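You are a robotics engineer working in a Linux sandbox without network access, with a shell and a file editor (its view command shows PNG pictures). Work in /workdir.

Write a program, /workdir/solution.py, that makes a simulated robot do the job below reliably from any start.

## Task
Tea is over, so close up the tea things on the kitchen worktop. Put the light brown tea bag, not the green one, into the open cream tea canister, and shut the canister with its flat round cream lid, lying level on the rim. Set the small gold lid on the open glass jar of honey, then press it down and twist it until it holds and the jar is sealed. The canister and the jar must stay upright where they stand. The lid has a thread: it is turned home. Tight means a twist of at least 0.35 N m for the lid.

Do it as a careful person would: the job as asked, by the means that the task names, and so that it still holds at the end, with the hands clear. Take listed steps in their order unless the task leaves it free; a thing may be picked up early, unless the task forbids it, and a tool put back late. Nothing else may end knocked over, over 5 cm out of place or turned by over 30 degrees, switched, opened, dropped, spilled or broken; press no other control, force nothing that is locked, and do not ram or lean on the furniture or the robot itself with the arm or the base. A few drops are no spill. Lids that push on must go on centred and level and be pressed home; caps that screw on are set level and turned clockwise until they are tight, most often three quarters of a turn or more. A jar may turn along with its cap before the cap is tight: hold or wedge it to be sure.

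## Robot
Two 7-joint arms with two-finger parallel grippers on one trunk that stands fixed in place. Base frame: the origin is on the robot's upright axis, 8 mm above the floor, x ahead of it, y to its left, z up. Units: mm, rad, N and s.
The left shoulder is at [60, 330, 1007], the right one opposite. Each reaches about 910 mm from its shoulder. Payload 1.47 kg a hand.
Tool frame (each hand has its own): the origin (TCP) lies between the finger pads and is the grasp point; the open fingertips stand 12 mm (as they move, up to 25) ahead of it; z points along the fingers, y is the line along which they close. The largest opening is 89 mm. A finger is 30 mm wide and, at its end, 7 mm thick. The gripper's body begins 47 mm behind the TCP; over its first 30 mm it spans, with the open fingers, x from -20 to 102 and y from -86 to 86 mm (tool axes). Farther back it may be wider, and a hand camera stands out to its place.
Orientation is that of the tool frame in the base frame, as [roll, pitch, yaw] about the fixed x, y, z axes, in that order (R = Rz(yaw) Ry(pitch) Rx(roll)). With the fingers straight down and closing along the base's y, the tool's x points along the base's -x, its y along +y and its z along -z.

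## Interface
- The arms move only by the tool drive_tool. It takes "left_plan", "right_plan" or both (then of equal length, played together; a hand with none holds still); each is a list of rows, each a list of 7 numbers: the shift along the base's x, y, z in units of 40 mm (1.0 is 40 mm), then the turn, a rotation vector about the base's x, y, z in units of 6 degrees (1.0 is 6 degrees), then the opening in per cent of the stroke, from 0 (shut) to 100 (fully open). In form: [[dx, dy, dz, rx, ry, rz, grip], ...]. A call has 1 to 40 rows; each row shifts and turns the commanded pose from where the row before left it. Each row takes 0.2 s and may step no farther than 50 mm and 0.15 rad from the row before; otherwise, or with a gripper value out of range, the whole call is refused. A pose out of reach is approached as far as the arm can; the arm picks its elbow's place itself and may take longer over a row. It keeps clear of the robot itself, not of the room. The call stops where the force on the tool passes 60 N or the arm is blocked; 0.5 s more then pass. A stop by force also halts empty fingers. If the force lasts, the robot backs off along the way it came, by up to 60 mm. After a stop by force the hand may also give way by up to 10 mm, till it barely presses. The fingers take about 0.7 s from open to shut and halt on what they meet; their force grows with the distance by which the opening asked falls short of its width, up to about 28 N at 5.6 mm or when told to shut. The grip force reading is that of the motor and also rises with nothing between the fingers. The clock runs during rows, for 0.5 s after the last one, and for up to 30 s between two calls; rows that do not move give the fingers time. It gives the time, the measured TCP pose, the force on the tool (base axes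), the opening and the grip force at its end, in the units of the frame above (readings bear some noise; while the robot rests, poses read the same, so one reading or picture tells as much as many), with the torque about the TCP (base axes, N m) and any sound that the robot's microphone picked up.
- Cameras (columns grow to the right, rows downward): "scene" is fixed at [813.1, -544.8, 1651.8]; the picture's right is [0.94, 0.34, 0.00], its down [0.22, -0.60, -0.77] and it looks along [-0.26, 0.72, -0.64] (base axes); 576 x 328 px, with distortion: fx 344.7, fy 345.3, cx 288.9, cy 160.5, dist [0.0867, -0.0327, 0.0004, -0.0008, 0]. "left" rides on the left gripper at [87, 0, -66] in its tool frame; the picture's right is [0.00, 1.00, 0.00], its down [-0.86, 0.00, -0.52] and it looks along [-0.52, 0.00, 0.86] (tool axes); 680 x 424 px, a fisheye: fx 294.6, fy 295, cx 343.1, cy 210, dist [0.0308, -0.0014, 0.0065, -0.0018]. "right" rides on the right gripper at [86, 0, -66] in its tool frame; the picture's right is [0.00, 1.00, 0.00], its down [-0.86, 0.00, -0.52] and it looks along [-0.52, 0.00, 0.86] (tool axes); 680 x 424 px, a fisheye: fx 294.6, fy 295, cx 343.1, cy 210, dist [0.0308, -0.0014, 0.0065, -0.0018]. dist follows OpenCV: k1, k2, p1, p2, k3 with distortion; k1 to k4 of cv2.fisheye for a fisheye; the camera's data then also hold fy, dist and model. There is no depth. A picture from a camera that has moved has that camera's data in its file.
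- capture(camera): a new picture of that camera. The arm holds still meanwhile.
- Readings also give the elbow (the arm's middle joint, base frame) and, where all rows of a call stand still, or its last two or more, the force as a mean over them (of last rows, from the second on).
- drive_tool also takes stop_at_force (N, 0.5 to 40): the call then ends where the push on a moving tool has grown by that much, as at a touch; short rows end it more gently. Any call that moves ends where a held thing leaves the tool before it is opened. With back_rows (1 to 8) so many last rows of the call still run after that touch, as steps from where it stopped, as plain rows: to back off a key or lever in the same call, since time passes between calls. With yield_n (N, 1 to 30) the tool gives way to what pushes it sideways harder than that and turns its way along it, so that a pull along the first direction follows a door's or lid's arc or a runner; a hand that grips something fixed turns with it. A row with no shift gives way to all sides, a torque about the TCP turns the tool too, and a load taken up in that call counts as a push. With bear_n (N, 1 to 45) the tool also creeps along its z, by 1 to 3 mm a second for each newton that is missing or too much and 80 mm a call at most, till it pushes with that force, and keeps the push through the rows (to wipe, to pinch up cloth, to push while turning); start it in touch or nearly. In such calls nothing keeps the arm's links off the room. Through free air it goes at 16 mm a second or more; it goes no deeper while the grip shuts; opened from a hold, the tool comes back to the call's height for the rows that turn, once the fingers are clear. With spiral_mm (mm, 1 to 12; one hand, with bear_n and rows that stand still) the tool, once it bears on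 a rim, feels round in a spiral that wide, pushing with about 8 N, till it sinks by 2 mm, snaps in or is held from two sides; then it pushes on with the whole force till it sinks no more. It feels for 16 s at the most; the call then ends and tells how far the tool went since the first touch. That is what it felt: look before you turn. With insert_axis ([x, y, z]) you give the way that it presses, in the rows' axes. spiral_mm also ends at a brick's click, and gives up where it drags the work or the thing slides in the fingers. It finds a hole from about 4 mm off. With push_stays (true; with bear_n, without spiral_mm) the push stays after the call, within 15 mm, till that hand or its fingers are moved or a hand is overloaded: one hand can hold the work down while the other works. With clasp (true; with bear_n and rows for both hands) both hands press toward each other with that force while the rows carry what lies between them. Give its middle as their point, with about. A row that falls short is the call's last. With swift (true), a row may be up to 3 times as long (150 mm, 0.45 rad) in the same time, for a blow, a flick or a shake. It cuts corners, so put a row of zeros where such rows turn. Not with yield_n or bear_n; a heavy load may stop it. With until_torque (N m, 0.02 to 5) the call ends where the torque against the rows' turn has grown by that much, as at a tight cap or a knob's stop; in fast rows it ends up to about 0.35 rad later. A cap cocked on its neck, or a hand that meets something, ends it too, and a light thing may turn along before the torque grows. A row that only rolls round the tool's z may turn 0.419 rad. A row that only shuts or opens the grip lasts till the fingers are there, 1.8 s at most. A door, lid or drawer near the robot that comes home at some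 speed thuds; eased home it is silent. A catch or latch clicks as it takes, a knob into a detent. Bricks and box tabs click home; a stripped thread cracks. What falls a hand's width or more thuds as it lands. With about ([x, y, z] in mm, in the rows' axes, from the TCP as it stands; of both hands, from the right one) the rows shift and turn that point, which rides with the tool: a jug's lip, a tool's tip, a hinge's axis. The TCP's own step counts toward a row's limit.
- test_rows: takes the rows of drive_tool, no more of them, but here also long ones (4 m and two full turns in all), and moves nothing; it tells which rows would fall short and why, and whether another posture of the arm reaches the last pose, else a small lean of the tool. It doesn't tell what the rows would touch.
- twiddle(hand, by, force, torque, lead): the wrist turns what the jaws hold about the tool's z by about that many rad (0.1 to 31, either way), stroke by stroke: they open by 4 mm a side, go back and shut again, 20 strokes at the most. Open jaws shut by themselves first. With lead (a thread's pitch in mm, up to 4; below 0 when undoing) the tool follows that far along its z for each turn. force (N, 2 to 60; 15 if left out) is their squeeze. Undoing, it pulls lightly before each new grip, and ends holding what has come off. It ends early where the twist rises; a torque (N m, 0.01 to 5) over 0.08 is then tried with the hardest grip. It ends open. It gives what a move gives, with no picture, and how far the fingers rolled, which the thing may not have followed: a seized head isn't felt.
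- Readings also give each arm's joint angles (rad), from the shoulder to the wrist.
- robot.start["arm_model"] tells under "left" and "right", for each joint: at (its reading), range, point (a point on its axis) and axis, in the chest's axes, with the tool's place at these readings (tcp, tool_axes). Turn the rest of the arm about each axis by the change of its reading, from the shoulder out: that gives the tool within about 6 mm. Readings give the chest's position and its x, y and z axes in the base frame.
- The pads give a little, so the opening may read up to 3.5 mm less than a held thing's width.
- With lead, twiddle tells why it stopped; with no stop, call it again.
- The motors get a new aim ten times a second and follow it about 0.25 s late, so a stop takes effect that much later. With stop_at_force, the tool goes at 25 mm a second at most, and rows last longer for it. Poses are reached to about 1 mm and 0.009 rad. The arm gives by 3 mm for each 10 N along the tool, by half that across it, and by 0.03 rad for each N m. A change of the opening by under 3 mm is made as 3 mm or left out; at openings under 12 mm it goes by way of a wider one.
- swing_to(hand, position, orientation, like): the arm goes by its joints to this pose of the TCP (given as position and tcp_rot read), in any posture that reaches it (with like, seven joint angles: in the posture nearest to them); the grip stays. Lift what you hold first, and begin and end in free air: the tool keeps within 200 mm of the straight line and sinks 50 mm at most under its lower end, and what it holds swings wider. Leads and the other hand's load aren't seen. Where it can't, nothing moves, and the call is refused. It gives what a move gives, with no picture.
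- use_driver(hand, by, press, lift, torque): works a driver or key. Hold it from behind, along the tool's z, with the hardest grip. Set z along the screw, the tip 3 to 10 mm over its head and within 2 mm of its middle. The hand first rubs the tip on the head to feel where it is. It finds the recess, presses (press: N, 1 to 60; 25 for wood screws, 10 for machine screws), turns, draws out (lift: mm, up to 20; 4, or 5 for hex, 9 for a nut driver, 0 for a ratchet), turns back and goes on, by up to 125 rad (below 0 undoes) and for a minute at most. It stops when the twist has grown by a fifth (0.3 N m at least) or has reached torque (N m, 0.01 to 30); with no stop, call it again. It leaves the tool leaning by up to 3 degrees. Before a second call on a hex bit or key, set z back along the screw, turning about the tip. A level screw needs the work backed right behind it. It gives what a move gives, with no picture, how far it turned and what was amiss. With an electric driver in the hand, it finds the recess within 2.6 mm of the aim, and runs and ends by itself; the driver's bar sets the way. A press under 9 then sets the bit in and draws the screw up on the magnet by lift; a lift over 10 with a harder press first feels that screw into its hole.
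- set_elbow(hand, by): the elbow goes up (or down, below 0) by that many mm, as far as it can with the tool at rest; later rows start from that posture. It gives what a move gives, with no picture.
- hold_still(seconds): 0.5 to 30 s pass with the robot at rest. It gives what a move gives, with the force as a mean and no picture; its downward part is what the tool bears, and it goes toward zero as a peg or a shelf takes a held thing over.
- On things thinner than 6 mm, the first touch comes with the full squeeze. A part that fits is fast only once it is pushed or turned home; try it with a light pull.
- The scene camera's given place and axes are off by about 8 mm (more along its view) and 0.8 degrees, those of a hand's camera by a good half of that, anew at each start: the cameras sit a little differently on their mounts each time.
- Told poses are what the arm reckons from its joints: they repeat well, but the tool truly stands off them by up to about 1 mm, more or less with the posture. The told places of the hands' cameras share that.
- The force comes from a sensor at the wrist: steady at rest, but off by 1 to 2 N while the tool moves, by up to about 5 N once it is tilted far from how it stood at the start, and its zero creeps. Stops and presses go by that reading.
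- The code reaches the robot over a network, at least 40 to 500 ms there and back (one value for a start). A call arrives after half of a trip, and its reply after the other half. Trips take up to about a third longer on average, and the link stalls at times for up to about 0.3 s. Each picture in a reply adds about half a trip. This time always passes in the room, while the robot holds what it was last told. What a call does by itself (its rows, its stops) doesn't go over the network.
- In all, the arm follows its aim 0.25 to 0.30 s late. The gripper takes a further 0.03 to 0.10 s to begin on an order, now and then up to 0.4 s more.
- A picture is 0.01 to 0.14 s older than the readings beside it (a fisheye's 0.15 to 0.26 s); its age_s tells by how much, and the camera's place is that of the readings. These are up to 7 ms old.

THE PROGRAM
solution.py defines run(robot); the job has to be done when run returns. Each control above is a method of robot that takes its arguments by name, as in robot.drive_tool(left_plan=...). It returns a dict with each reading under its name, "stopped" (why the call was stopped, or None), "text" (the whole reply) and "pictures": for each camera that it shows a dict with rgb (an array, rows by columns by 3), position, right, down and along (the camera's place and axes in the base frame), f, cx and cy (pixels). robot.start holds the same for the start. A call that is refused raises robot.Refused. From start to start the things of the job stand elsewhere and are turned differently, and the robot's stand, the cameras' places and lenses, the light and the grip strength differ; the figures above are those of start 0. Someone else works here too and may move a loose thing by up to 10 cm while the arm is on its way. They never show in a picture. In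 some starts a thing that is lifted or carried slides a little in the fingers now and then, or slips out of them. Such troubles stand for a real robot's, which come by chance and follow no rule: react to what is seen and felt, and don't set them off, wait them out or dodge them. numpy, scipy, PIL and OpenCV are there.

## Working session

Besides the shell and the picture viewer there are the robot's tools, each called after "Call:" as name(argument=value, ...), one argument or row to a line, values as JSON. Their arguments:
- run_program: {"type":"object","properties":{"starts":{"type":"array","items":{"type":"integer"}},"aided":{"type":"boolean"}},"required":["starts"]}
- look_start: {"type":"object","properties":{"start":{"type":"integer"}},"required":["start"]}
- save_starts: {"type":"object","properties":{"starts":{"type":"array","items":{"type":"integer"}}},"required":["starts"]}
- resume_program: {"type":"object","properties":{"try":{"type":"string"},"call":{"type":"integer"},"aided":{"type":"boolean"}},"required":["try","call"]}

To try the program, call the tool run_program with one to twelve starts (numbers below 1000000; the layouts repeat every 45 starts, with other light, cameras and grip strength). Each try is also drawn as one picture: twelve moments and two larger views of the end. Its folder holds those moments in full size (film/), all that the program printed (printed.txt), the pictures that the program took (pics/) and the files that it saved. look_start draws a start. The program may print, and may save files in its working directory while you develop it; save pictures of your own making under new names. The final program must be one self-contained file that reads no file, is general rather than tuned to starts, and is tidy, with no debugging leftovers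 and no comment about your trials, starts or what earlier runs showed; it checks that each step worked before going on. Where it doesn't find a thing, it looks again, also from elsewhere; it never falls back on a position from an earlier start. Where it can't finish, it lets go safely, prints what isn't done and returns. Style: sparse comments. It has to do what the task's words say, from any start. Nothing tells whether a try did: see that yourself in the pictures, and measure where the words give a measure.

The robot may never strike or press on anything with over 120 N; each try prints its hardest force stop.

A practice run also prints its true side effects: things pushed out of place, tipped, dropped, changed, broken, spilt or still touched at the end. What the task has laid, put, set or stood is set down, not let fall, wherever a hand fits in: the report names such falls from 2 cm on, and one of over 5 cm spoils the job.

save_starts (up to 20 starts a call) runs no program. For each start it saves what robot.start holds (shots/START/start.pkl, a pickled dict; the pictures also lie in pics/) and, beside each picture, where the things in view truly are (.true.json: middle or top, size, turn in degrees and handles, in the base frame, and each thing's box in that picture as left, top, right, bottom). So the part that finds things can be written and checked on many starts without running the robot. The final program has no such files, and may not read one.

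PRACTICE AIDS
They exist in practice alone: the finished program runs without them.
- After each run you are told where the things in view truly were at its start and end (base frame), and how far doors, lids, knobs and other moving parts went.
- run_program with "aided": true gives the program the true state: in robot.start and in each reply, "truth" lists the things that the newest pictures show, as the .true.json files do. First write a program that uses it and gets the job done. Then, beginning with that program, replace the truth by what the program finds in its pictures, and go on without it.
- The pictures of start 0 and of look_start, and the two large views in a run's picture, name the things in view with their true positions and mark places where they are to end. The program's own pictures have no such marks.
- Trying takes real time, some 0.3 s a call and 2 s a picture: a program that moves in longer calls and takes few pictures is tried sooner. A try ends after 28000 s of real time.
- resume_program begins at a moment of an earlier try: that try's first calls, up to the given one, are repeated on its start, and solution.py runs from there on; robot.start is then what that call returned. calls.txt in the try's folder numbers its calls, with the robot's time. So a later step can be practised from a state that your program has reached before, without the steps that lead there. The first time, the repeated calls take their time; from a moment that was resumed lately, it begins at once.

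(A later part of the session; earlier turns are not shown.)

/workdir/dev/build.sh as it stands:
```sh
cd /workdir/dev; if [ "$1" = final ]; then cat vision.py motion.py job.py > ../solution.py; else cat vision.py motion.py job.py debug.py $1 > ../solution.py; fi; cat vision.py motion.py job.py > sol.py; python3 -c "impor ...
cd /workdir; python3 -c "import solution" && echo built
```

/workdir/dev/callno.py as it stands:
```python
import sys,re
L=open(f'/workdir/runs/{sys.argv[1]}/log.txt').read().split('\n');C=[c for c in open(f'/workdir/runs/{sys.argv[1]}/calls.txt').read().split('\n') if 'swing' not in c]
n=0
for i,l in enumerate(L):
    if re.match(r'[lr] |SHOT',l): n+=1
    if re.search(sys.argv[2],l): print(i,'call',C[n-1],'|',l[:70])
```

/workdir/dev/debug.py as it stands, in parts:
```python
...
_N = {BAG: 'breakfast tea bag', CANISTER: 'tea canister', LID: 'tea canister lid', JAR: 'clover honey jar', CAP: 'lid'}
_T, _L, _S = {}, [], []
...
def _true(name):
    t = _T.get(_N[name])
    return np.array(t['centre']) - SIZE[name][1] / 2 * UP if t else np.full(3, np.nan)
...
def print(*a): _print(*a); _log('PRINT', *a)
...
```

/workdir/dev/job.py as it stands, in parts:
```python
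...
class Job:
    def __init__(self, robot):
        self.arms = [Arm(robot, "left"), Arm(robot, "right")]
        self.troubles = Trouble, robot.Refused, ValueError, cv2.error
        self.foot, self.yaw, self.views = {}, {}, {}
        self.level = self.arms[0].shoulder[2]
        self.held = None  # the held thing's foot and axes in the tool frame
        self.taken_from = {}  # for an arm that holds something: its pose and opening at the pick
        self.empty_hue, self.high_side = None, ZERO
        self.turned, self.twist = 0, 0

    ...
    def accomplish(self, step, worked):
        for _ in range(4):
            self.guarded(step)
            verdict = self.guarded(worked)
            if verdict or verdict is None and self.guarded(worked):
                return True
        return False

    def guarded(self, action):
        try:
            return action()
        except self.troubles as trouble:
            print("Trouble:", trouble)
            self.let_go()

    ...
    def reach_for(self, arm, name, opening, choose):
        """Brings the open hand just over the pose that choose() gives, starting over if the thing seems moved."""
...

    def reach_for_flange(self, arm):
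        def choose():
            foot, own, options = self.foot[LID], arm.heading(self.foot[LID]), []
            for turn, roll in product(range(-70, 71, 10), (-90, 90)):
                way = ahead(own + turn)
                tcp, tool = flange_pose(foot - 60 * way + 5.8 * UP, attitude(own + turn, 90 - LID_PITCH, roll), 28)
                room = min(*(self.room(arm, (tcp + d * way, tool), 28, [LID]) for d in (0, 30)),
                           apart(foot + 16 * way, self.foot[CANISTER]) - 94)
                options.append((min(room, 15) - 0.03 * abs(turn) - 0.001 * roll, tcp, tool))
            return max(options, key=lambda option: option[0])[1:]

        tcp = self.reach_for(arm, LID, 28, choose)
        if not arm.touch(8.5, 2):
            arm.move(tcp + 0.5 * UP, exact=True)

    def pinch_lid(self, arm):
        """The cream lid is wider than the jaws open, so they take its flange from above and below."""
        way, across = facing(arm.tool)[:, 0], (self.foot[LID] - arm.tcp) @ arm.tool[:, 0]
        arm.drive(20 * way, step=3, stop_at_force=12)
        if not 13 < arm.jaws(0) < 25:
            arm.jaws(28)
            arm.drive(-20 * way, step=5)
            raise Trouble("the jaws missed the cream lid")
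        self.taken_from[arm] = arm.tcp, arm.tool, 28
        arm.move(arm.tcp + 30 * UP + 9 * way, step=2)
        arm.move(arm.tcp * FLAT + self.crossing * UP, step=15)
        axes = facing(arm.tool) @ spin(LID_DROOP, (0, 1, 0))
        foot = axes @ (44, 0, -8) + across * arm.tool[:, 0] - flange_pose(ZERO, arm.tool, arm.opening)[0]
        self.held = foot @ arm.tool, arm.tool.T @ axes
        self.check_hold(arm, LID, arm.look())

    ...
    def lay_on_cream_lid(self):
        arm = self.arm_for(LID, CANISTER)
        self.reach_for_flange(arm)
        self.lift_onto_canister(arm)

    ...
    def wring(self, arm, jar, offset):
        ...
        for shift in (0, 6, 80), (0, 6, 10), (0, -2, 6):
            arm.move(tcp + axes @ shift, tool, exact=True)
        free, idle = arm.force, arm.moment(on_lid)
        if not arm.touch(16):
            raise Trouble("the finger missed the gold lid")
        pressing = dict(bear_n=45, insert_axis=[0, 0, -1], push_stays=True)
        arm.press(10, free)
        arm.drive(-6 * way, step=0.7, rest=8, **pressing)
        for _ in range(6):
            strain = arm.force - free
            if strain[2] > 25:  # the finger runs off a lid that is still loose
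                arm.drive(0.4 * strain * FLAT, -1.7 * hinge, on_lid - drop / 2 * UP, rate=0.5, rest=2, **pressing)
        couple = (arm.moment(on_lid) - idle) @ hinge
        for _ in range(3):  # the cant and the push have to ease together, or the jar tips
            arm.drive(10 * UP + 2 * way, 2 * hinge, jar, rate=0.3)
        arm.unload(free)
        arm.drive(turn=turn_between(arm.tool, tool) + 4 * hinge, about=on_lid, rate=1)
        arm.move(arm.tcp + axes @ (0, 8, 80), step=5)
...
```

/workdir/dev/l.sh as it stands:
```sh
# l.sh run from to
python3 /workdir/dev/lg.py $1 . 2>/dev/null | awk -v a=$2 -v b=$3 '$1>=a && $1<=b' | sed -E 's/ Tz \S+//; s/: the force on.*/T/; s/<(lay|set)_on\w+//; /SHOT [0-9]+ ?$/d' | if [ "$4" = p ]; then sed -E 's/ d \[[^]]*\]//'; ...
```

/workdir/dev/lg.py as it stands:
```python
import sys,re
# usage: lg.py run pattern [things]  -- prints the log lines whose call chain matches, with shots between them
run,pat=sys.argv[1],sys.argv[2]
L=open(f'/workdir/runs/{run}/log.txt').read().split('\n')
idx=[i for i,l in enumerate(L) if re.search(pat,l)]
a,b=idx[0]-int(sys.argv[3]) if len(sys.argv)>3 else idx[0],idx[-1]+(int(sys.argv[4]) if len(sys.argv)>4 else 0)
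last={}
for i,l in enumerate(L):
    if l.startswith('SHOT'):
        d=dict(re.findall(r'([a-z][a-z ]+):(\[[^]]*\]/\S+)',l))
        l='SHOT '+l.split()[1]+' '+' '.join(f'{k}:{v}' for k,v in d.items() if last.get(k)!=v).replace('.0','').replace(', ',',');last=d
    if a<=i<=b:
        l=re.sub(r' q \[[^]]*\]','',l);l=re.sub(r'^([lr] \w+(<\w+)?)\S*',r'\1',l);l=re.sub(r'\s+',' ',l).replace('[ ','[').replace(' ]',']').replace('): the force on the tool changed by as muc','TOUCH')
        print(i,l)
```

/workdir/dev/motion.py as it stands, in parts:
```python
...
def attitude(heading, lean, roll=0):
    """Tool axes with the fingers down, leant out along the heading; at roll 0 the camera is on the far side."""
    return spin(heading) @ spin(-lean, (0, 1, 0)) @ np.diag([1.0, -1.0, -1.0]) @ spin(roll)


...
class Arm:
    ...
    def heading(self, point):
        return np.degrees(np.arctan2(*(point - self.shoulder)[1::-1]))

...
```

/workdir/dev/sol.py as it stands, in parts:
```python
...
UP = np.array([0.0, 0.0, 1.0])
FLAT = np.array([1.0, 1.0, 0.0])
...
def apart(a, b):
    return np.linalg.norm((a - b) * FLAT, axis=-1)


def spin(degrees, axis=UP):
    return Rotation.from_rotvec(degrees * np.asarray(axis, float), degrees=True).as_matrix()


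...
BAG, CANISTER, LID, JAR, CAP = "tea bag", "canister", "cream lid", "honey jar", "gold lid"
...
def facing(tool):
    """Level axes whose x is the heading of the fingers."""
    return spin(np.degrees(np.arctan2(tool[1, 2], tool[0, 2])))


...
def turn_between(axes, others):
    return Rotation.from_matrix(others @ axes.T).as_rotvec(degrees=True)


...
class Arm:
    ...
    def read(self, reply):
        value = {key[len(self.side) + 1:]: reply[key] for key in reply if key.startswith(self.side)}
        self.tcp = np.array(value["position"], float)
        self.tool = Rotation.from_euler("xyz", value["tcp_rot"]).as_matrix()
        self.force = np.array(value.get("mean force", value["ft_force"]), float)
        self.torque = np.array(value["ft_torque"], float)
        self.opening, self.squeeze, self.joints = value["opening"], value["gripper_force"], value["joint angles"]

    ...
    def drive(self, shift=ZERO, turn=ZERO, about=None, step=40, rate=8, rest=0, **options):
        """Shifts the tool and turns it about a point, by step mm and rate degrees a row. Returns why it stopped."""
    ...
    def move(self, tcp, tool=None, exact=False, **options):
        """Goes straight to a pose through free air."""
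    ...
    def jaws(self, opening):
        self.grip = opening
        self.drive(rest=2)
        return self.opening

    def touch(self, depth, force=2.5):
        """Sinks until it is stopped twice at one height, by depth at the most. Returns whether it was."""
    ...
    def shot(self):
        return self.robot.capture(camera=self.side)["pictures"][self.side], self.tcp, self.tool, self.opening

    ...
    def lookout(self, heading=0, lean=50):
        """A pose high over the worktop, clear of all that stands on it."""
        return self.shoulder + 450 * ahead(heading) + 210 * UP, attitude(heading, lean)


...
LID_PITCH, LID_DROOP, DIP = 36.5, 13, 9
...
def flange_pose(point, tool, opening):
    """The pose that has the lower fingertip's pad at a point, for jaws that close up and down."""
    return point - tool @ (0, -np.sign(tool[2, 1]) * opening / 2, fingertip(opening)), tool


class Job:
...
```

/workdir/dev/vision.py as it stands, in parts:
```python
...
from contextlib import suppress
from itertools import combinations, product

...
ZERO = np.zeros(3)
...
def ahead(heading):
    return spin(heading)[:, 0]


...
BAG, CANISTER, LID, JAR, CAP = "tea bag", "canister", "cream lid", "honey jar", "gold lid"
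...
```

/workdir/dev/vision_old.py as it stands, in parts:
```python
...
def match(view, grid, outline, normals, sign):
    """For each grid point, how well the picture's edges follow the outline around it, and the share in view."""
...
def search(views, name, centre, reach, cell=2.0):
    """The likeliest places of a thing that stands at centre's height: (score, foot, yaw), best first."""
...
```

Call:
resume_program(
  try="073_start415",
  call=126,
  aided=true,
)

```text
start 415: the program ran to its end; ended at 319 s after 70 calls; force stops 0; side effects: none; picture: runs/078_start415/film.png
truly, at the start (base frame, mm): breakfast tea bag middle [672.0, 112.0, 924.0], turned -5.0 degrees; tea canister middle [804.0, 120.0, 988.0], turned -5.0 degrees; tea canister lid middle [716.0, 259.0, 933.0], turned -5.0 degrees; clover honey jar middle [723.0, -118.0, 977.0], turned -72.0 degrees
truly, at the end (base frame, mm): tea canister middle [823.0, 116.0, 988.0], turned -6.0 degrees; tea canister lid middle [823.0, 115.0, 1061.0], turned -16.0 degrees; clover honey jar middle [723.0, -118.0, 977.0], turned -72.0 degrees
truly, parts that move: kettle lid turns from 0 (shut) to 82 (open) degrees: -0 at the start, -0 to -0 on the way, -0 at the end; cutlery unit right drawer slides from 0 (shut) to 417 (open) mm: 0 at the start, 0 to 0 on the way, 0 at the end; kettle switch turns from 0 (shut) to 14 (open) degrees: -0 at the start, -0 to -0 on the way, -0 at the end
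True
```

```bash
cd /workdir/dev; sh l.sh 078_start415 3 16 | cut -c1-130; echo; for r in 073_start412 073_start421 073_start422; do echo $r; sh l.sh $r 0 230 | grep -E "^[0-9]+ [lr] (jaws<|move<)?pinch_lid|PRINT|HELD cream" | sed -E 's/ F \[[^]]*\]//; s/ err.*//; s/ from \[[^]]*\]//; s/<?pinch_lid//' | cut -c1-80; done
```

```text
3 l move<travel d [38.4 -9.6 -41.4] F [0. 3.9 1.5] op 28.1 G 0.0 
4 l move<travel d [-0.1 -0.8 0.9] F [0.1 4.4 1.9] op 28.1 G 0.1 
5 l move<travel d [-0.3 0.8 -40.6] F [0.3 3.9 1.6] op 28.1 G 0.1 
6 l move<travel d [0.5 -1.4 0.] F [-0.2 4.1 1.6] op 28.1 G 0.0 
7 l move<travel d [-0.2 1.1 0.3] F [0.1 3.9 1.9] op 28.1 G 0.0 
8 l pinch_lid<lift_onto_canister d [18.4 -6.1 -0.4] F [-0.1 3.9 1.2] op 28.1 G 0.0 
9 l jaws<pinch_lid d [0.1 0.1 -0.1] F [0. 4.2 1.6] op 20.8 G 22.9 
10 l move<pinch_lid d [8.1 -3.6 31.2] F [0.1 4. 0.8] op 20.8 G 22.9 
11 l move<pinch_lid d [0. 0. 10.1] F [0.3 4. 1.] op 20.8 G 23.2 
12 SHOT 1 canister:[817,116,988]/-6/0 cream lid:[821,114,1106]/-15/10
13 HELD cream lid [-1.8 3. 68.] from [-0.1 -0.1 68.1] share 0.81 tilt 10.0 10 err [0.6 -1.7 -0.2]
14 l move<travel d [-9.1 6.5 5.4] F [0.2 4.1 1.] op 19.6 G 23.1 
15 SHOT 2 cream lid:[812,119,1110]/-16/13
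16 HELD cream lid [-1.6 3.3 68.] from [-1.8 3. 68.] share 0.86 tilt 9.2 13 err [0.7 -0.3 2.4]

073_start412
87 l  d [19.9 4. 0.2] op 28.1 G 0.0 
88 l jaws d [-0.1 0.1 -0.4] op 22.3 G 20.8 
89 l move d [9.7 1.4 31.] op 22.3 G 21.3 
90 l move d [0.2 0.3 64.] op 0.0 G 17.7 : the held thing left the tool; the comm
91 l move d [-0.2 -0.3 85.2] op 0.0 G 17.5 
93 PRINT Trouble: the cream lid slipped out of the fingers
129 l  d [19.3 3.1 0.] op 27.7 G 0.1 
130 l jaws d [0. -0.4 -0.1] op 22.3 G 20.5 
131 l move d [10.6 1.6 30.6] op 22.3 G 20.8 
132 l move d [-1. 0.3 149.8] op 22.3 G 21.1 
134 HELD cream lid [-0.1 8.4 65.] share 0.96 tilt 0.5 None
137 HELD cream lid [0.2 8.2 65.] share 0.82 tilt 8.7 None
073_start421
77 l  d [19.2 -5. 0.1] op 27.8 G 0.1 
78 l jaws d [0.4 0. 0.9] op 21.8 G 27.7 
79 l move d [7.2 -3.7 29.5] op 19.6 G 28.1 
80 l move d [0.6 1. 48.9] op 0.0 G 22.9 : the held thing left the tool; the comm
81 l move d [-0.3 -1.1 98.8] op 0.0 G 22.9 
83 PRINT Trouble: the cream lid slipped out of the fingers
135 l  d [17.7 -7.4 0.2] op 27.8 G 0.2 
136 l jaws d [0. 0.2 0.5] op 22.6 G 28.2 
137 l move d [8.2 -3.6 29.1] op 19.6 G 27.8 
138 l move d [0.6 0.2 149.1] op 19.6 G 27.6 
140 HELD cream lid [0.2 -1.3 68.3] share 0.80 tilt 14.0 None
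143 HELD cream lid [0.4 -1.1 68.3] share 0.75 tilt 9.0 None
152 HELD cream lid [0. -1.6 68.4] share 0.78 tilt 9.3 None
073_start422
76 l  d [19. 2.4 0.1] op 27.5 G 0.0 
77 l jaws d [0.2 -0.1 -0.9] op 0.0 G 22.5 : the held thing left the tool; the co
78 l jaws d [0.1 0.2 0.9] op 27.5 G 0.2 
79 l  d [-20. -2.2 -0.3] op 27.5 G 0.1 
80 PRINT Trouble: the jaws missed the cream lid
120 l  d [19.8 2. 0.1] op 27.5 G 0.0 
121 l jaws d [0.2 0.2 1.5] op 21.6 G 28.2 
122 l move d [9. 1.6 28.8] op 18.5 G 27.9 
123 l move d [0.4 0.9 90.1] op 0.0 G 23.1 : the held thing left the tool; the co
124 l move d [-0.3 -0.1 57.5] op 0.0 G 22.2 
126 PRINT Trouble: the cream lid slipped out of the fingers
164 l  d [19.4 1.6 0.1] op 27.5 G 0.0 
165 l jaws d [0. 0. 0.] op 0.0 G 22.2 
166 l jaws d [0. 0. 0.1] op 27.9 G 0.1 
167 l  d [-20. -1.1 -0.1] op 27.9 G 0.2 
168 PRINT Trouble: the jaws missed the cream lid
206 l  d [19.5 2.3 0.] op 28.3 G 0.1 
207 l jaws d [0.2 0.2 1.6] op 21.6 G 28.2 
208 l move d [9.4 1.5 28.8] op 18.5 G 27.8 
209 l move d [-0.3 -0.2 147.8] op 18.5 G 27.9 
211 HELD cream lid [-1.3 -8.3 69.7] share 0.76 tilt 26.1 None
214 HELD cream lid [0.7 -9. 69.7] share 0.91 tilt 9.9 None
223 HELD cream lid [0.8 -9.1 69.7] share 0.89 tilt 9.1 None
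```

```bash
cd /workdir/dev; sh l.sh 073_start422 0 210 p | grep -E "touch<pinch|^[0-9]+ l (jaws<)?pinch_lid|NOTE cream lid True|STILL cream" | sed -E 's/ err.*//; s/<?pinch_lid//' | cut -c1-90; python3 callno.py 073_start422 'jaws<pinch' | head -1; cat t_pinch.py
```

```text
13 NOTE cream lid True [697.3 398.6 922.9]
65 NOTE cream lid True [696.9 398.5 922.4]
69 STILL cream lid True ['1.00', '0.91', '0.99']
73 STILL cream lid True ['1.00', '0.92', '0.52']
74 l touch p [626.5 390.6 955.4] F [-0.6 -0.1 0.8] op 27.5 G 0.0 T
75 l touch p [626.4 390.6 955.4] F [-0.3 0. 1.1] op 27.5 G 0.1 T
76 l  p [645.4 393. 955.5] F [-0.7 -0.2 0.1] op 27.5 G 0.0 
77 l jaws p [645.6 392.9 954.6] F [-0.5 -0.1 0.9] op 0.0 G 22.5 : the held thing left the 
78 l jaws p [645.7 393.1 955.5] F [0.1 -0.1 1.] op 27.5 G 0.2 
79 l  p [625.7 390.9 955.2] F [-0.6 -0.7 3.2] op 27.5 G 0.1 
106 NOTE cream lid True [704.1 400.7 922.9]
110 STILL cream lid True ['1.00', '0.92', '0.95']
117 STILL cream lid True ['1.00', '0.92', '0.87']
118 l touch p [633.2 392.8 955.4] F [-0.2 0.2 0.5] op 27.5 G 0.1 TOUCH
119 l touch p [633.1 392.8 955.4] F [-0.2 0.1 0.7] op 27.5 G 0.1 T
120 l  p [652.9 394.8 955.5] F [-0.6 0.1 -0.1] op 27.5 G 0.0 
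121 l jaws p [653.1 395. 957.] F [-0.3 0.2 2.1] op 21.6 G 28.2 
151 NOTE cream lid True [703. 388.4 923.1]
155 STILL cream lid True ['0.90', '0.83', '0.98']
161 STILL cream lid True ['0.90', '0.82', '0.84']
162 l touch p [632.1 382. 955.4] F [-0.7 0. 0.4] op 27.5 G 0.0 TOUCH
163 l touch p [632. 382. 955.4] F [-0.3 -0.2 0.6] op 27.5 G 0.1 T
164 l  p [651.4 383.6 955.5] F [-0.6 -0.3 -0.2] op 27.5 G 0.0 
165 l jaws p [651.4 383.6 955.5] F [-0.6 -0.2 0.3] op 0.0 G 22.2 
166 l jaws p [651.4 383.6 955.6] F [-0.5 -0.1 0.1] op 27.9 G 0.1 
167 l  p [631.4 382.5 955.5] F [-0.6 -0.2 0.] op 27.9 G 0.2 
194 NOTE cream lid True [728. 399. 922.1]
198 STILL cream lid True ['0.92', '0.99', '1.00']
203 STILL cream lid True ['0.92', '0.99', '0.80']
204 l touch p [657.3 390.9 955.6] F [0. -0.2 0.6] op 28.3 G 0.1 T
205 l touch p [657.2 390.8 955.6] F [0.3 0. 0.4] op 27.9 G 0.1 T
206 l  p [676.7 393.1 955.6] F [-0.6 -0.3 0.1] op 28.3 G 0.1 
207 l jaws p [676.9 393.3 957.2] F [-0.5 -0.1 1.8] op 21.6 G 28.2 
77 call 62 87.3 s drive_tool | l jaws<pinch_lid<lay_on_cream_lid<guarded<accompli p [645.6 392.9 954.
import re,glob,sys,numpy as np
for r in sorted(sum([glob.glob(f'/workdir/runs/{p}*/log.txt') for p in sys.argv[1:]],[])):
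    out=[]
    for l in open(r):
        if l.startswith('STILL cream'): out=['e'+re.sub(r'\s+',',',l.split('err')[1].strip(' []\n'))]
        m=re.match(r'\w (\S+) p .* d \[([^]]*)\] F \[([^]]*)\].* op (\S+)( G \S+)?',l)
        if m and re.match('(touch<|jaws<|move<|)pinch_lid',m[1]):
            d=np.array(m[2].split(),float);F=np.array(m[3].split(),float);k=m[1][0]
            out.append({'t':'t%.1f'%d[2],'p':'in%.0f F%.1f'%(np.hypot(*d[:2]),F[2]),'j':'j%s dz%.1f F%.1f%s'%(m[4],d[2],F[2],m[5] or ''),'m':'%.0f:%s'%(d[2],m[4])}[k])
        if out and (l.startswith('HELD cream') or l.startswith('PRINT')):
            print(r[14:].split('/')[0].replace('_start',':'),*out,l.split('tilt')[1].split()[1] if 'tilt' in l else 'FAIL');out=[]
```

```bash
cd /workdir/dev; cat > x11.py <<'EOF'

def _run(robot):
    job = Job(robot); arm = job.arms[0]; arm.shot(); home = _true(LID); tool = arm.tool; way = facing(tool)[:, 0]
    for mode in 'AFGH':
        out = []
        for k in range(6):
            arm.grip = 28; arm.move(arm.tcp - 10 * way + 10 * UP); arm.shot(); foot = _true(LID) + np.random.uniform(-.5, .5, 3) * FLAT
            tcp, _ = flange_pose(foot - 60 * way + 5.8 * UP, tool, 28)
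            arm.move(tcp + 6 * UP, tool, exact=True); arm.touch(8.5, 2); z = arm.tcp[2]
            arm.drive(20 * way, step=3, stop_at_force=12)
            if mode == 'F': arm.drive(10 * UP + 2 * way, step=2)
            if mode == 'G': arm.drive(6 * UP + 1.5 * way, step=2)
            if mode == 'H': arm.jaws(24.5); arm.drive(10 * UP + 3 * way, step=2)
            o = arm.jaws(0)
            if o > 13:
                arm.move(arm.tcp * FLAT + (z + 30) * UP + 7 * way, step=2); arm.move(arm.tcp + 25 * UP, step=8); arm.shot()
                out.append('%.1f/%.1f/%d' % (o, arm.opening, _T[_N[LID]]['tilt']))
                arm.move(arm.tcp + (home - _true(LID)) * FLAT - 15 * way, step=5); arm.move(arm.tcp * FLAT + (z + 3) * UP, step=3)
            else: out.append('X')
            arm.jaws(28); arm.drive(-20 * way, step=5)
        print(mode, *out)
    job.arms.clear()
EOF
sh build.sh x11.py
```

```text
built
```

Call:
resume_program(
  try="073_start422",
  call=58,
  aided=true,
)

```text
start 422: the program ran to its end; ended at 533 s after 302 calls; force stops 0; side effects: none; picture: runs/079_start422/film.png
truly, at the start (base frame, mm): breakfast tea bag middle [673.0, 247.0, 927.0], turned 3.0 degrees; tea canister middle [802.0, 274.0, 991.0], turned 3.0 degrees; tea canister lid middle [696.0, 399.0, 936.0], turned 3.0 degrees; clover honey jar middle [651.0, -131.0, 980.0], turned -62.0 degrees
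truly, at the end (base frame, mm): tea canister middle [801.0, 278.0, 991.0], turned -3.0 degrees; tea canister lid middle [807.0, 408.0, 936.0], turned -135.0 degrees; clover honey jar middle [651.0, -131.0, 980.0], turned -62.0 degrees; small glass board middle [743.0, 361.0, 921.0], turned -4.0 degrees; cutlery unit right drawer middle [787.0, 438.0, 780.0], slid to 0.0 (shut 0.0, open 417.0); kettle base middle [1004.0, 498.0, 930.0], turned 94.0 degrees; white mug middle [979.0, 243.0, 1002.0], turned -92.0 degrees; kettle middle [1001.0, 529.0, 1032.0], turned 94.0 degrees; kettle lid middle [1002.0, 501.0, 1133.0], turned to -0.0 degrees (shut 0.0, open 82.0); mug tree middle [1031.0, 221.0, 1093.0], turned 3.0 degrees; cutlery unit left drawer middle [772.0, 732.0, 780.0], slid to 0.0 (shut 0.0, open 417.0); brown mug middle [982.0, 214.0, 1192.0], turned -67.0 degrees; lid middle [744.0, -170.0, 931.0], turned 3.0 degrees; mint tea bag middle [676.0, 800.0, 922.0], turned 23.0 degrees; biscuits canister middle [960.0, 734.0, 998.0], turned -67.0 degrees; grey mug middle [1049.0, 169.0, 1092.0], turned 8.0 degrees
truly, parts that move: kettle lid turns from 0 (shut) to 82 (open) degrees: -0 at the start, -0 to -0 on the way, -0 at the end; cutlery unit right drawer slides from 0 (shut) to 417 (open) mm: 0 at the start, 0 to 0 on the way, 0 at the end; cutlery unit left drawer slides from 0 (shut) to 417 (open) mm: 0 at the start, 0 to 0 on the way, 0 at the end
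A X X X X 24.4/18.5/24 X
F X X X X X X
G 21.2/18.1/30 X X X X X
H X X X X 20.4/18.5/32 X
```

```bash
cd /workdir/dev; cat > x11.py <<'EOF'

def _run(robot):
    job = Job(robot); arm = job.arms[0]; arm.shot(); home = _true(LID); tool0 = arm.tool; way, across, _ = facing(tool0).T
    def st():
        arm.shot(); return '%.0f,%d' % ((_true(LID) - foot) @ way, _T[_N[LID]]['tilt'])
    for mode, pitch in MODES:
        out = []; tool = spin(pitch - LID_PITCH, across) @ tool0
        for k in range(COUNT):
            arm.move(arm.tcp - 10 * way + 10 * UP); arm.shot()
            if apart(_true(LID), home) > 20:
                arm.move(arm.tcp + 30 * UP); arm.grip = 0; p = flange_pose(_true(LID) + 42 * UP, tool0, 0)[0]; arm.move(p, tool0); arm.touch(20, 4); arm.drive(-1.5 * UP)
                arm.drive((home - _true(LID)) * FLAT - 8 * way, step=5); arm.drive(15 * UP); arm.drive(-70 * way); arm.shot()
            arm.grip = 28; foot = _true(LID) + np.random.uniform(-.5, .5, 3) * FLAT
            tcp, _ = flange_pose(foot - 60 * way + 5.8 * UP, tool, 28)
            arm.move(tcp + 8 * UP, tool, exact=True); arm.touch(11, 2); z = arm.tcp[2]
            s = 'h%.1f ' % (z - tcp[2] + 5.8) if k == 0 else ''
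            arm.drive(20 * way, step=3, stop_at_force=12)
            if k == 0: s += st() + ' '
            if mode == 'F': arm.drive(10 * UP + 2 * way, step=2); s += st() + ' '
            if mode == 'C': arm.jaws(24); arm.jaws(21); s += st() + ' '; arm.drive(8 * UP + 3 * way, step=2); s += st() + ' '
            if mode == 'S':
                arm.drive(1.5 * UP)
            o = arm.jaws(0)
            if o > 13:
                arm.move(arm.tcp * FLAT + (z + 30) * UP + 7 * way, step=2); arm.move(arm.tcp + 25 * UP, step=8); arm.shot()
                out.append(s + '%.1f/%.1f/%d' % (o, arm.opening, _T[_N[LID]]['tilt']))
                arm.move(arm.tcp + (home - _true(LID)) * FLAT - 15 * way, step=5); arm.move(arm.tcp * FLAT + (z + 3) * UP, step=3)
            else: out.append(s + 'X')
            arm.jaws(28); arm.drive(-20 * way, step=5)
        print(mode, pitch, *out, sep=' | ')
    arm.move(arm.tcp + 150 * UP); arm.move(*arm.lookout(0, 50)); job.arms.pop()
MODES, COUNT = [('F', 36.5), ('C', 36.5), ('A', 34), ('A', 32), ('A', 30)], 3
EOF
sh build.sh x11.py
```

```text
built
```

Call:
resume_program(
  try="073_start422",
  call=58,
  aided=true,
)

```text
start 422: the program ran to its end; ended at 150 s after 48 calls; force stops 0; side effects: none; picture: runs/080_start422/film.png
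truly, at the start (base frame, mm): breakfast tea bag middle [673.0, 247.0, 927.0], turned 3.0 degrees; tea canister middle [802.0, 274.0, 991.0], turned 3.0 degrees; tea canister lid middle [696.0, 399.0, 936.0], turned 3.0 degrees; clover honey jar middle [651.0, -131.0, 980.0], turned -62.0 degrees
truly, at the end (base frame, mm): tea canister middle [804.0, 273.0, 991.0], turned 3.0 degrees; tea canister lid middle [724.0, 399.0, 936.0], turned -3.0 degrees; clover honey jar middle [651.0, -131.0, 980.0], turned -62.0 degrees
truly, parts that move: cutlery unit right drawer slides from 0 (shut) to 417 (open) mm: 0 at the start, 0 to 0 on the way, 0 at the end; kettle lid turns from 0 (shut) to 82 (open) degrees: -0 at the start, -0 to -0 on the way, -0 at the end; cutlery unit left drawer slides from 0 (shut) to 417 (open) mm: 0 at the start, 0 to 0 on the way, 0 at the end
Traceback (most recent call last):
  File "solution.py", line 1178, in run
    _run(robot)
    ~~~~^^^^^^^
  File "solution.py", line 1215, in _run
    print(mode, pitch, *out, sep=' | ')
    ~~~~~^^^^^^^^^^^^^^^^^^^^^^^^^^^^^^
TypeError: print() got an unexpected keyword argument 'sep'
```

```bash
cd /workdir/dev; sed -i "s/print(mode, pitch, \*out, sep=' | ')/print(mode, pitch, ' | '.join(out))/" x11.py; sh build.sh x11.py
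```

```text
built
```

Call:
resume_program(
  try="073_start422",
  call=58,
  aided=true,
)

```text
start 422: the program ran to its end; ended at 419 s after 239 calls; force stops 0; side effects: none; picture: runs/081_start422/film.png
truly, at the start (base frame, mm): breakfast tea bag middle [673.0, 247.0, 927.0], turned 3.0 degrees; tea canister middle [802.0, 274.0, 991.0], turned 3.0 degrees; tea canister lid middle [696.0, 399.0, 936.0], turned 3.0 degrees; clover honey jar middle [651.0, -131.0, 980.0], turned -62.0 degrees
truly, at the end (base frame, mm): tea canister middle [810.0, 272.0, 991.0], turned 1.0 degrees; tea canister lid middle [724.0, 405.0, 936.0], turned 18.0 degrees; clover honey jar middle [651.0, -131.0, 980.0], turned -62.0 degrees; lid middle [744.0, -170.0, 931.0], turned 3.0 degrees; large glass board middle [753.0, -149.0, 921.0], turned 3.0 degrees
truly, parts that move: cutlery unit right drawer slides from 0 (shut) to 417 (open) mm: 0 at the start, 0 to 0 on the way, 0 at the end; kettle lid turns from 0 (shut) to 82 (open) degrees: -0 at the start, -0 to -0 on the way, -0 at the end; cutlery unit left drawer slides from 0 (shut) to 417 (open) mm: 0 at the start, 0 to 0 on the way, 0 at the end
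F 36.5 h6.8 4,0 6,7 X | 11,0 X | 11,0 X
C 36.5 h6.8 3,0 6,2 17,0 X | 11,0 15,0 X | 10,0 14,0 X
A 34 h7.5 3,0 X | X | X
A 32 h7.9 4,0 X | X | X
A 30 h8.3 6,0 X | X | X
```

```bash
cd /workdir/dev; python3 - <<'EOF'
s=open('x11.py').read()
s=s.replace("""            if mode == 'S':
                arm.drive(1.5 * UP)
""","""            if mode == 'P': arm.drive(-2.5 * UP, rest=2); s += 'F%.0f ' % arm.force[2]
            if mode == 'Q': arm.drive(-5 * UP, rest=2); s += 'F%.0f ' % arm.force[2]
""")
s=s.replace("arm.grip = 28; foot","arm.grip = 25.3 if mode == 'O' else 28; foot").replace("5.8 * UP, tool, 28)","5.8 * UP, tool, arm.grip)").replace("arm.jaws(28); arm.drive(-20","arm.jaws(32); arm.drive(-20")
s=s.replace("[('F', 36.5), ('C', 36.5), ('A', 34), ('A', 32), ('A', 30)], 3","[('P', 36.5), ('Q', 36.5), ('O', 36.5), ('A', 40), ('P', 40)], 4")
open('x11.py','w').write(s)
EOF
sh build.sh x11.py
```

```text
built
```

Call:
resume_program(
  try="073_start422",
  call=58,
  aided=true,
)

```text
start 422: the program ran to its end; ended at 511 s after 273 calls; force stops 0; side effects: glass saver1 was pushed out of place; tea canister lid is still touched; picture: runs/082_start422/film.png
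truly, at the start (base frame, mm): breakfast tea bag middle [673.0, 247.0, 927.0], turned 3.0 degrees; tea canister middle [802.0, 274.0, 991.0], turned 3.0 degrees; tea canister lid middle [696.0, 399.0, 936.0], turned 3.0 degrees; clover honey jar middle [651.0, -131.0, 980.0], turned -62.0 degrees
truly, at the end (base frame, mm): tea canister middle [717.0, 286.0, 991.0], turned 12.0 degrees; tea canister lid middle [323.0, 326.0, 1192.0], turned 38.0 degrees; clover honey jar middle [651.0, -131.0, 980.0], turned -62.0 degrees
truly, parts that move: cutlery unit right drawer slides from 0 (shut) to 417 (open) mm: 0 at the start, 0 to 0 on the way, 0 at the end; kettle lid turns from 0 (shut) to 82 (open) degrees: -0 at the start, -0 to -0 on the way, -0 at the end; cutlery unit left drawer slides from 0 (shut) to 417 (open) mm: 0 at the start, 0 to 0 on the way, 0 at the end
P 36.5 h6.8 4,0 F4 22.1/18.1/31 | F3 X | F3 22.1/18.5/25 | F3 X
Q 36.5 h6.8 5,0 F4 X | F4 X | F4 X | F4 X
O 36.5 h6.7 4,0 22.1/18.5/25 | 22.1/18.5/25 | 22.1/18.5/25 | 22.1/18.5/25
Traceback (most recent call last):
  File "solution.py", line 1178, in run
    _run(robot)
    ~~~~^^^^^^^
  File "solution.py", line 1212, in _run
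    arm.move(arm.tcp + (home - _true(LID)) * FLAT - 15 * way, step=5); arm.move(arm.tcp * FLAT + (z + 3) * UP, step=3)
    ~~~~~~~~^^^^^^^^^^^^^^^^^^^^^^^^^^^^^^^^^^^^^^^^^^^^^^^^^^^^^^^^^
  File "solution.py", line 408, in move
    raise Trouble(f"the {self.side} arm does not reach")
<run_path>.Trouble: the left arm does not reach
```

```bash
cd /workdir/dev; python3 - <<'EOF'
s=open('x11.py').read()
s=s.replace("""            if mode == 'P':""","""            if mode in ('R', 'T', 'U'):
                arm.grip = {'R': 25, 'T': 24, 'U': 23}[mode]; arm.drive(-0.4 * (28 - arm.grip) * UP, rest=1); arm.drive(3 * way, step=1.5, rest=1); s += 'o%.1f ' % arm.opening
            if mode == 'P':""")
s=s.replace("[('P', 36.5), ('Q', 36.5), ('O', 36.5), ('A', 40), ('P', 40)], 4","[('R', 36.5), ('T', 36.5), ('O', 36.5), ('U', 36.5)], 5")
open('x11.py','w').write(s)
EOF
sh build.sh x11.py
```

```text
built
```

Call:
resume_program(
  try="073_start422",
  call=58,
  aided=true,
)

```text
start 422: the program ran to its end; ended at 780 s after 427 calls; force stops 0; side effects: tea canister tipped; glass saver1 broken; tea canister was pushed out of place; picture: runs/083_start422/film.png
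truly, at the start (base frame, mm): breakfast tea bag middle [673.0, 247.0, 927.0], turned 3.0 degrees; tea canister middle [802.0, 274.0, 991.0], turned 3.0 degrees; tea canister lid middle [696.0, 399.0, 936.0], turned 3.0 degrees; clover honey jar middle [651.0, -131.0, 980.0], turned -62.0 degrees
truly, at the end (base frame, mm): tea canister middle [484.0, 287.0, 55.0], turned -70.0 degrees; tea canister lid middle [725.0, 417.0, 931.0], turned -70.0 degrees; clover honey jar middle [651.0, -131.0, 980.0], turned -62.0 degrees; lid middle [744.0, -170.0, 931.0], turned 3.0 degrees; large glass board middle [753.0, -149.0, 921.0], turned 3.0 degrees
truly, parts that move: cutlery unit right drawer slides from 0 (shut) to 417 (open) mm: 0 at the start, 0 to 0 on the way, 0 at the end; kettle lid turns from 0 (shut) to 82 (open) degrees: -0 at the start, -0 to -0 on the way, -0 at the end; cutlery unit left drawer slides from 0 (shut) to 417 (open) mm: 0 at the start, 0 to 0 on the way, 0 at the end
R 36.5 h6.8 5,0 o24.4 22.1/0.0/0 | o24.8 22.1/18.5/25 | o24.8 X | o24.8 X | o24.8 22.1/18.5/25
T 36.5 h7.0 4,0 o23.9 22.1/18.5/25 | o23.9 X | o23.9 22.1/18.1/24 | o23.9 X | o23.9 22.1/18.5/25
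O 36.5 h6.6 5,0 22.1/18.5/25 | 21.6/18.5/24 | 22.1/18.5/26 | 22.1/18.5/25 | X
U 36.5 h6.8 5,0 o22.9 X | o22.9 X | o22.9 X | o22.9 X | o22.9 X
```

```bash
cd /workdir/dev; cat > x11.py <<'EOF'

def _run(robot):
    job = Job(robot); arm = job.arms[0]; arm.shot(); home = _true(LID); tool0 = arm.tool; way, across, _ = facing(tool0).T; out = {}
    for k, (mode, pitch, opening) in product(range(COUNT), MODES):
        tool = spin(pitch - LID_PITCH, across) @ tool0
        arm.move(arm.tcp - 10 * way + 10 * UP); arm.shot()
        if apart(_true(LID), home) > 20:
            t = spin(35, across) @ tool0; arm.move(arm.tcp + 40 * UP); arm.grip = 0; p = flange_pose(_true(LID) + 68 * way + 16 * UP, t, 0)[0]
            arm.move(p + 30 * UP, t); arm.move(p, t); arm.drive((home - _true(LID)) * FLAT - 8 * way, step=5); arm.drive(40 * UP + 8 * way); arm.move(arm.tcp - 150 * way, tool0); arm.shot()
        arm.grip = opening; foot = _true(LID) + np.random.uniform(-.5, .5, 3) * FLAT
        tcp, _ = flange_pose(foot - 60 * way + 5.8 * UP, tool, opening)
        arm.move(tcp + 8 * UP, tool, exact=True); arm.touch(11, 2); z = arm.tcp[2]
        s = 'h%.1f ' % (z - tcp[2] + 5.8) if k == 0 else ''
        if mode == 'B':
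            arm.drive(12 * way, step=3)
            arm.read(robot.drive_tool(left_plan=[[*(way * 4 / 40), 0, 0, 0, g / .89] for g in [opening] * 3 + [0] * 2]))
        else: arm.drive(20 * way, step=3, stop_at_force=12)
        o = arm.jaws(0)
        if o > 13:
            arm.drive(30 * UP + 7 * way, turn_between(tool, tool0), foot - 44 * way, step=2); arm.move(arm.tcp + 25 * UP, step=8); arm.shot()
            s += '%.1f/%d' % (arm.opening, _T[_N[LID]]['tilt'])
            arm.move(arm.tcp + (home - _true(LID)) * FLAT - 8 * way, step=5); arm.move(arm.tcp * FLAT + (z + 3) * UP, step=3)
        else: s += 'X'
        arm.jaws(32); arm.drive(-20 * way, step=5); out.setdefault((mode, pitch, opening), []).append(s)
    for k in out: print(*k, *out[k])
    arm.move(arm.tcp + 150 * UP); arm.move(*arm.lookout(0, 50)); job.arms.pop()
MODES, COUNT = [('O', 36.5, 25.3), ('B', 36.5, 26), ('O', 38.5, 26.6), ('O', 41, 28.3), ('O', 44, 30.5)], 6
EOF
sh build.sh x11.py
```

```text
built
```

Call:
resume_program(
  try="073_start422",
  call=58,
  aided=true,
)

```text
start 422: the program ran to its end; ended at 124 s after 29 calls; force stops 0; side effects: none; picture: runs/084_start422/film.png
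truly, at the start (base frame, mm): breakfast tea bag middle [673.0, 247.0, 927.0], turned 3.0 degrees; tea canister middle [802.0, 274.0, 991.0], turned 3.0 degrees; tea canister lid middle [696.0, 399.0, 936.0], turned 3.0 degrees; clover honey jar middle [651.0, -131.0, 980.0], turned -62.0 degrees
truly, at the end (base frame, mm): tea canister middle [803.0, 274.0, 991.0], turned 3.0 degrees; tea canister lid middle [819.0, 413.0, 936.0], turned -18.0 degrees; clover honey jar middle [651.0, -131.0, 980.0], turned -62.0 degrees
truly, parts that move: cutlery unit right drawer slides from 0 (shut) to 417 (open) mm: 0 at the start, 0 to 0 on the way, 0 at the end; kettle lid turns from 0 (shut) to 82 (open) degrees: -0 at the start, -0 to -0 on the way, -0 at the end; cutlery unit left drawer slides from 0 (shut) to 417 (open) mm: 0 at the start, 0 to 0 on the way, 0 at the end
Traceback (most recent call last):
  File "solution.py", line 1178, in run
    _run(robot)
    ~~~~^^^^^^^
  File "solution.py", line 1194, in _run
    arm.move(p + 30 * UP, t); arm.move(p, t); arm.drive((home - _true(LID)) * FLAT - 8 * way, step=5); arm.drive(40 * UP + 8 * way); arm.move(arm.tcp - 150 * way, tool0); arm.shot()
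    ~~~~~~~~^^^^^^^^^^^^^^^^
  File "solution.py", line 408, in move
    raise Trouble(f"the {self.side} arm does not reach")
<run_path>.Trouble: the left arm does not reach
```

```bash
cd /workdir/dev; python3 - <<'EOF'
s=open('x11.py').read()
a=s.index("            t = spin(35"); b=s.index("        arm.grip = opening; foot")
s=s[:a]+"""            arm.move(arm.tcp + 30 * UP); arm.grip = 0; p = flange_pose(_true(LID) + 42 * UP, tool0, 0)[0]; arm.move(p, tool0); arm.touch(20, 2); arm.drive(-0.3 * UP)
            arm.drive((home - _true(LID)) * FLAT - 8 * way, step=5); arm.drive(15 * UP); arm.drive(-70 * way); arm.shot()
"""+s[b:]
s=s.replace("('B', 36.5, 26), ","").replace("    for k in out: print(*k, *out[k])\n","")
s=s.replace("def _run(robot):","out = {}\ndef _run(robot):\n    try: _exp(robot)\n    finally:\n        for k in out: print(*k, *out[k])\ndef _exp(robot):").replace("; out = {}\n    for","\n    for")
open('x11.py','w').write(s)
EOF
sh build.sh x11.py; grep "jaws" ../runs/084_start422/log.txt | sed -E 's/.* op/op/; s/ q .*//'
```

```text
built
op 22.1 G 28.2
op 31.9 G 0.0
```

Call:
resume_program(
  try="073_start422",
  call=58,
  aided=true,
)

```text
start 422: the program ran to its end; ended at 914 s after 507 calls; force stops 0; side effects: glass saver1 was pushed out of place; picture: runs/085_start422/film.png
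truly, at the start (base frame, mm): breakfast tea bag middle [673.0, 247.0, 927.0], turned 3.0 degrees; tea canister middle [802.0, 274.0, 991.0], turned 3.0 degrees; tea canister lid middle [696.0, 399.0, 936.0], turned 3.0 degrees; clover honey jar middle [651.0, -131.0, 980.0], turned -62.0 degrees
truly, at the end (base frame, mm): tea canister middle [694.0, 288.0, 991.0], turned 18.0 degrees; tea canister lid middle [790.0, 411.0, 931.0], turned 41.0 degrees; clover honey jar middle [651.0, -131.0, 980.0], turned -62.0 degrees; lid middle [744.0, -170.0, 931.0], turned 3.0 degrees; large glass board middle [753.0, -149.0, 921.0], turned 3.0 degrees; small glass board middle [619.0, 334.0, 921.0], turned 16.0 degrees
truly, parts that move: cutlery unit right drawer slides from 0 (shut) to 417 (open) mm: 0 at the start, 0 to 0 on the way, 0 at the end; kettle lid turns from 0 (shut) to 82 (open) degrees: -0 at the start, -0 to -0 on the way, -0 at the end; cutlery unit left drawer slides from 0 (shut) to 417 (open) mm: 0 at the start, 0 to 0 on the way, 0 at the end
O 36.5 25.3 h6.6 0.0/0 X X 18.5/26 18.5/25 18.5/25
O 38.5 26.6 h6.5 0.0/0 18.5/25 18.5/25 18.5/26 X X
O 41 28.3 h5.8 18.5/25 X X X X 18.5/25
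O 44 30.5 h5.0 X X X 18.5/25 X 18.5/24
```

```bash
cd /workdir/dev; cat > t_x11.py <<'EOF'
import re,sys,numpy as np
for r in sys.argv[1:]:
    L=open(f'/workdir/runs/{r}_start422/log.txt').read().split('\n');lid=None;st=None;out=[]
    for l in L:
        m=re.search(r'cream lid:\[([^]]*)\]/(\S+?)/(\d+)',l)
        if m: lid=(np.array(m[1].split(','),float),float(m[2]))
        m=re.match(r'l (\S*) p \[([^]]*)\] d \[([^]]*)\].* op (\S+)',l)
        if not m: continue
        p,d=np.array(m[2].split(),float),np.array(m[3].split(),float)
        if m[1].startswith('touch') and float(m[4])>20: st=[lid,p,float(m[4])]
        elif st and m[1].startswith('jaws') and 'G 2' in l:
            out.append('%s y%d z%d o%.1f t%.1f'%('ok' if float(m[4])>13 else 'X',st[0][1],st[0][0][2]-900,st[2],st[1][2]-900));st=None
    print(r,' | '.join(out))
EOF
python3 t_x11.py 079 082 083 085
```

```text
079 X y3 z36 o27.5 t55.4 | X y82 z36 o27.5 t55.4 | X y105 z35 o27.5 t53.6 | X y45 z36 o27.5 t55.3 | ok y141 z34 o27.9 t50.5 | X y141 z36 o27.9 t55.7 | X y-123 z36 o27.5 t55.4 | X y-125 z36 o27.5 t55.3 | X y-127 z36 o27.5 t55.4 | X y-129 z36 o27.5 t55.6 | X y-129 z36 o27.5 t55.3 | X y-128 z36 o27.5 t55.6 | ok y-129 z36 o27.5 t55.5 | X y-127 z36 o27.9 t55.4 | X y-128 z36 o27.9 t55.4 | X y-129 z36 o27.5 t55.5 | X y-129 z36 o27.5 t55.4 | X y-129 z36 o27.5 t55.6 | X y-129 z36 o27.5 t55.6 | X y-129 z36 o27.5 t55.5 | X y-129 z36 o27.5 t55.4 | X y-128 z36 o27.5 t55.5 | ok y-127 z35 o27.5 t55.3 | X y-135 z36 o27.5 t55.5
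082 ok y3 z36 o27.5 t55.5 | X y-6 z36 o27.5 t55.4 | ok y83 z36 o27.9 t55.4 | X y86 z36 o27.9 t55.3 | X y132 z36 o27.9 t55.5 | X y154 z36 o27.9 t55.7 | X y158 z36 o27.5 t55.5 | X y-178 z36 o27.9 t55.5 | ok y-141 z36 o24.8 t54.4 | ok y-143 z36 o24.8 t54.6 | ok y-159 z36 o24.8 t54.3 | ok y-161 z36 o24.8 t54.4 | ok y-173 z36 o27.5 t55.3
083 ok y3 z36 o27.5 t55.5 | ok y2 z36 o27.9 t55.7 | X y-5 z36 o27.9 t55.6 | X y17 z36 o27.5 t55.6 | ok y93 z36 o27.9 t55.4 | ok y77 z36 o27.9 t55.7 | X y81 z36 o27.5 t55.6 | ok y148 z36 o27.9 t55.7 | X y132 z36 o27.9 t55.4 | ok y-140 z36 o27.9 t55.5 | ok y-158 z36 o24.8 t54.3 | ok y-159 z36 o24.8 t54.5 | ok y-162 z36 o24.8 t54.4 | ok y-171 z36 o24.8 t54.3 | X y-160 z36 o24.8 t54.4 | X y-158 z36 o27.5 t55.5 | X y-129 z36 o27.9 t55.4 | X y-125 z36 o27.9 t55.6 | X y-125 z36 o27.5 t55.5 | X y-71 z31 o27.9 t55.5
085 ok y3 z36 o24.4 t54.3 | ok y5 z36 o26.9 t55.1 | ok y7 z36 o27.9 t55.4 | X y9 z36 o30.9 t55.8 | X y74 z36 o24.8 t54.3 | ok y136 z36 o26.9 t55.1 | X y142 z36 o27.9 t55.3 | X y-173 z36 o30.9 t55.8 | X y-124 z36 o24.8 t54.5 | ok y-92 z36 o26.9 t55.3 | X y-101 z36 o27.9 t55.2 | X y-86 z36 o30.9 t55.8 | ok y-20 z36 o24.8 t54.5 | ok y-24 z36 o26.9 t55.2 | X y-13 z36 o27.5 t55.4 | ok y1 z36 o30.9 t56.1 | ok y-2 z36 o24.8 t54.4 | X y-9 z36 o26.9 t54.8 | X y1 z36 o27.9 t55.3 | X y40 z36 o30.9 t56.0 | ok y58 z36 o24.8 t54.3 | X y50 z36 o26.9 t55.1 | ok y54 z36 o27.5 t55.3 | ok y48 z36 o30.9 t56.1
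```

```bash
cd /workdir/dev; python3 - <<'EOF'
s=open('job.py').read()
old=s[s.index("    def reach_for_flange"):s.index("    def pinch_lid")]
new='''    def reach_for_flange(self, arm, opening):
        def choose():
            foot, own, options = self.foot[LID], arm.heading(self.foot[LID]), []
            for turn, roll in product(range(-70, 71, 10), (-90, 90)):
                way, tool = ahead(own + turn), attitude(own + turn, 90 - LID_PITCH, roll)
                tcp, _ = flange_pose(foot - 60 * way + 5.8 * UP, tool, opening)
                room = min(*(self.room(arm, (tcp + d * way, tool), opening, [LID]) for d in (0, 30)),
                           apart(foot + 16 * way, self.foot[CANISTER]) - 94)
                options.append((min(room, 15) - 0.03 * abs(turn) - 0.001 * roll, tcp, tool))
            return max(options, key=lambda option: option[0])[1:]

        tcp = self.reach_for(arm, LID, opening, choose)
        if not arm.touch(8.5, 2):
            arm.move(tcp + UP, exact=True)

'''
s=s.replace(old,new)
s=s.replace("        self.reach_for_flange(arm)\n","        self.reach_for_flange(arm, next(self.flange_openings))\n")
s=s.replace("        self.empty_hue, self.high_side = None, ZERO\n","        self.flange_openings = cycle((25.5, 25.5, 27.5))  # jaws with far to go may flick the cream lid away\n        self.empty_hue, self.high_side = None, ZERO\n")
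s=s.replace('''        for _ in range(4):
            self.guarded(step)''','''        for _ in range(6):
            self.guarded(step)''')
open('job.py','w').write(s)
v=open('vision.py').read()
v=v.replace("from itertools import combinations, product","from itertools import combinations, cycle, product")
open('vision.py','w').write(v)
EOF
cp job.py job_v86.py; sh build.sh; awk 'length>120' job.py motion.py vision.py
```

```text
built
```

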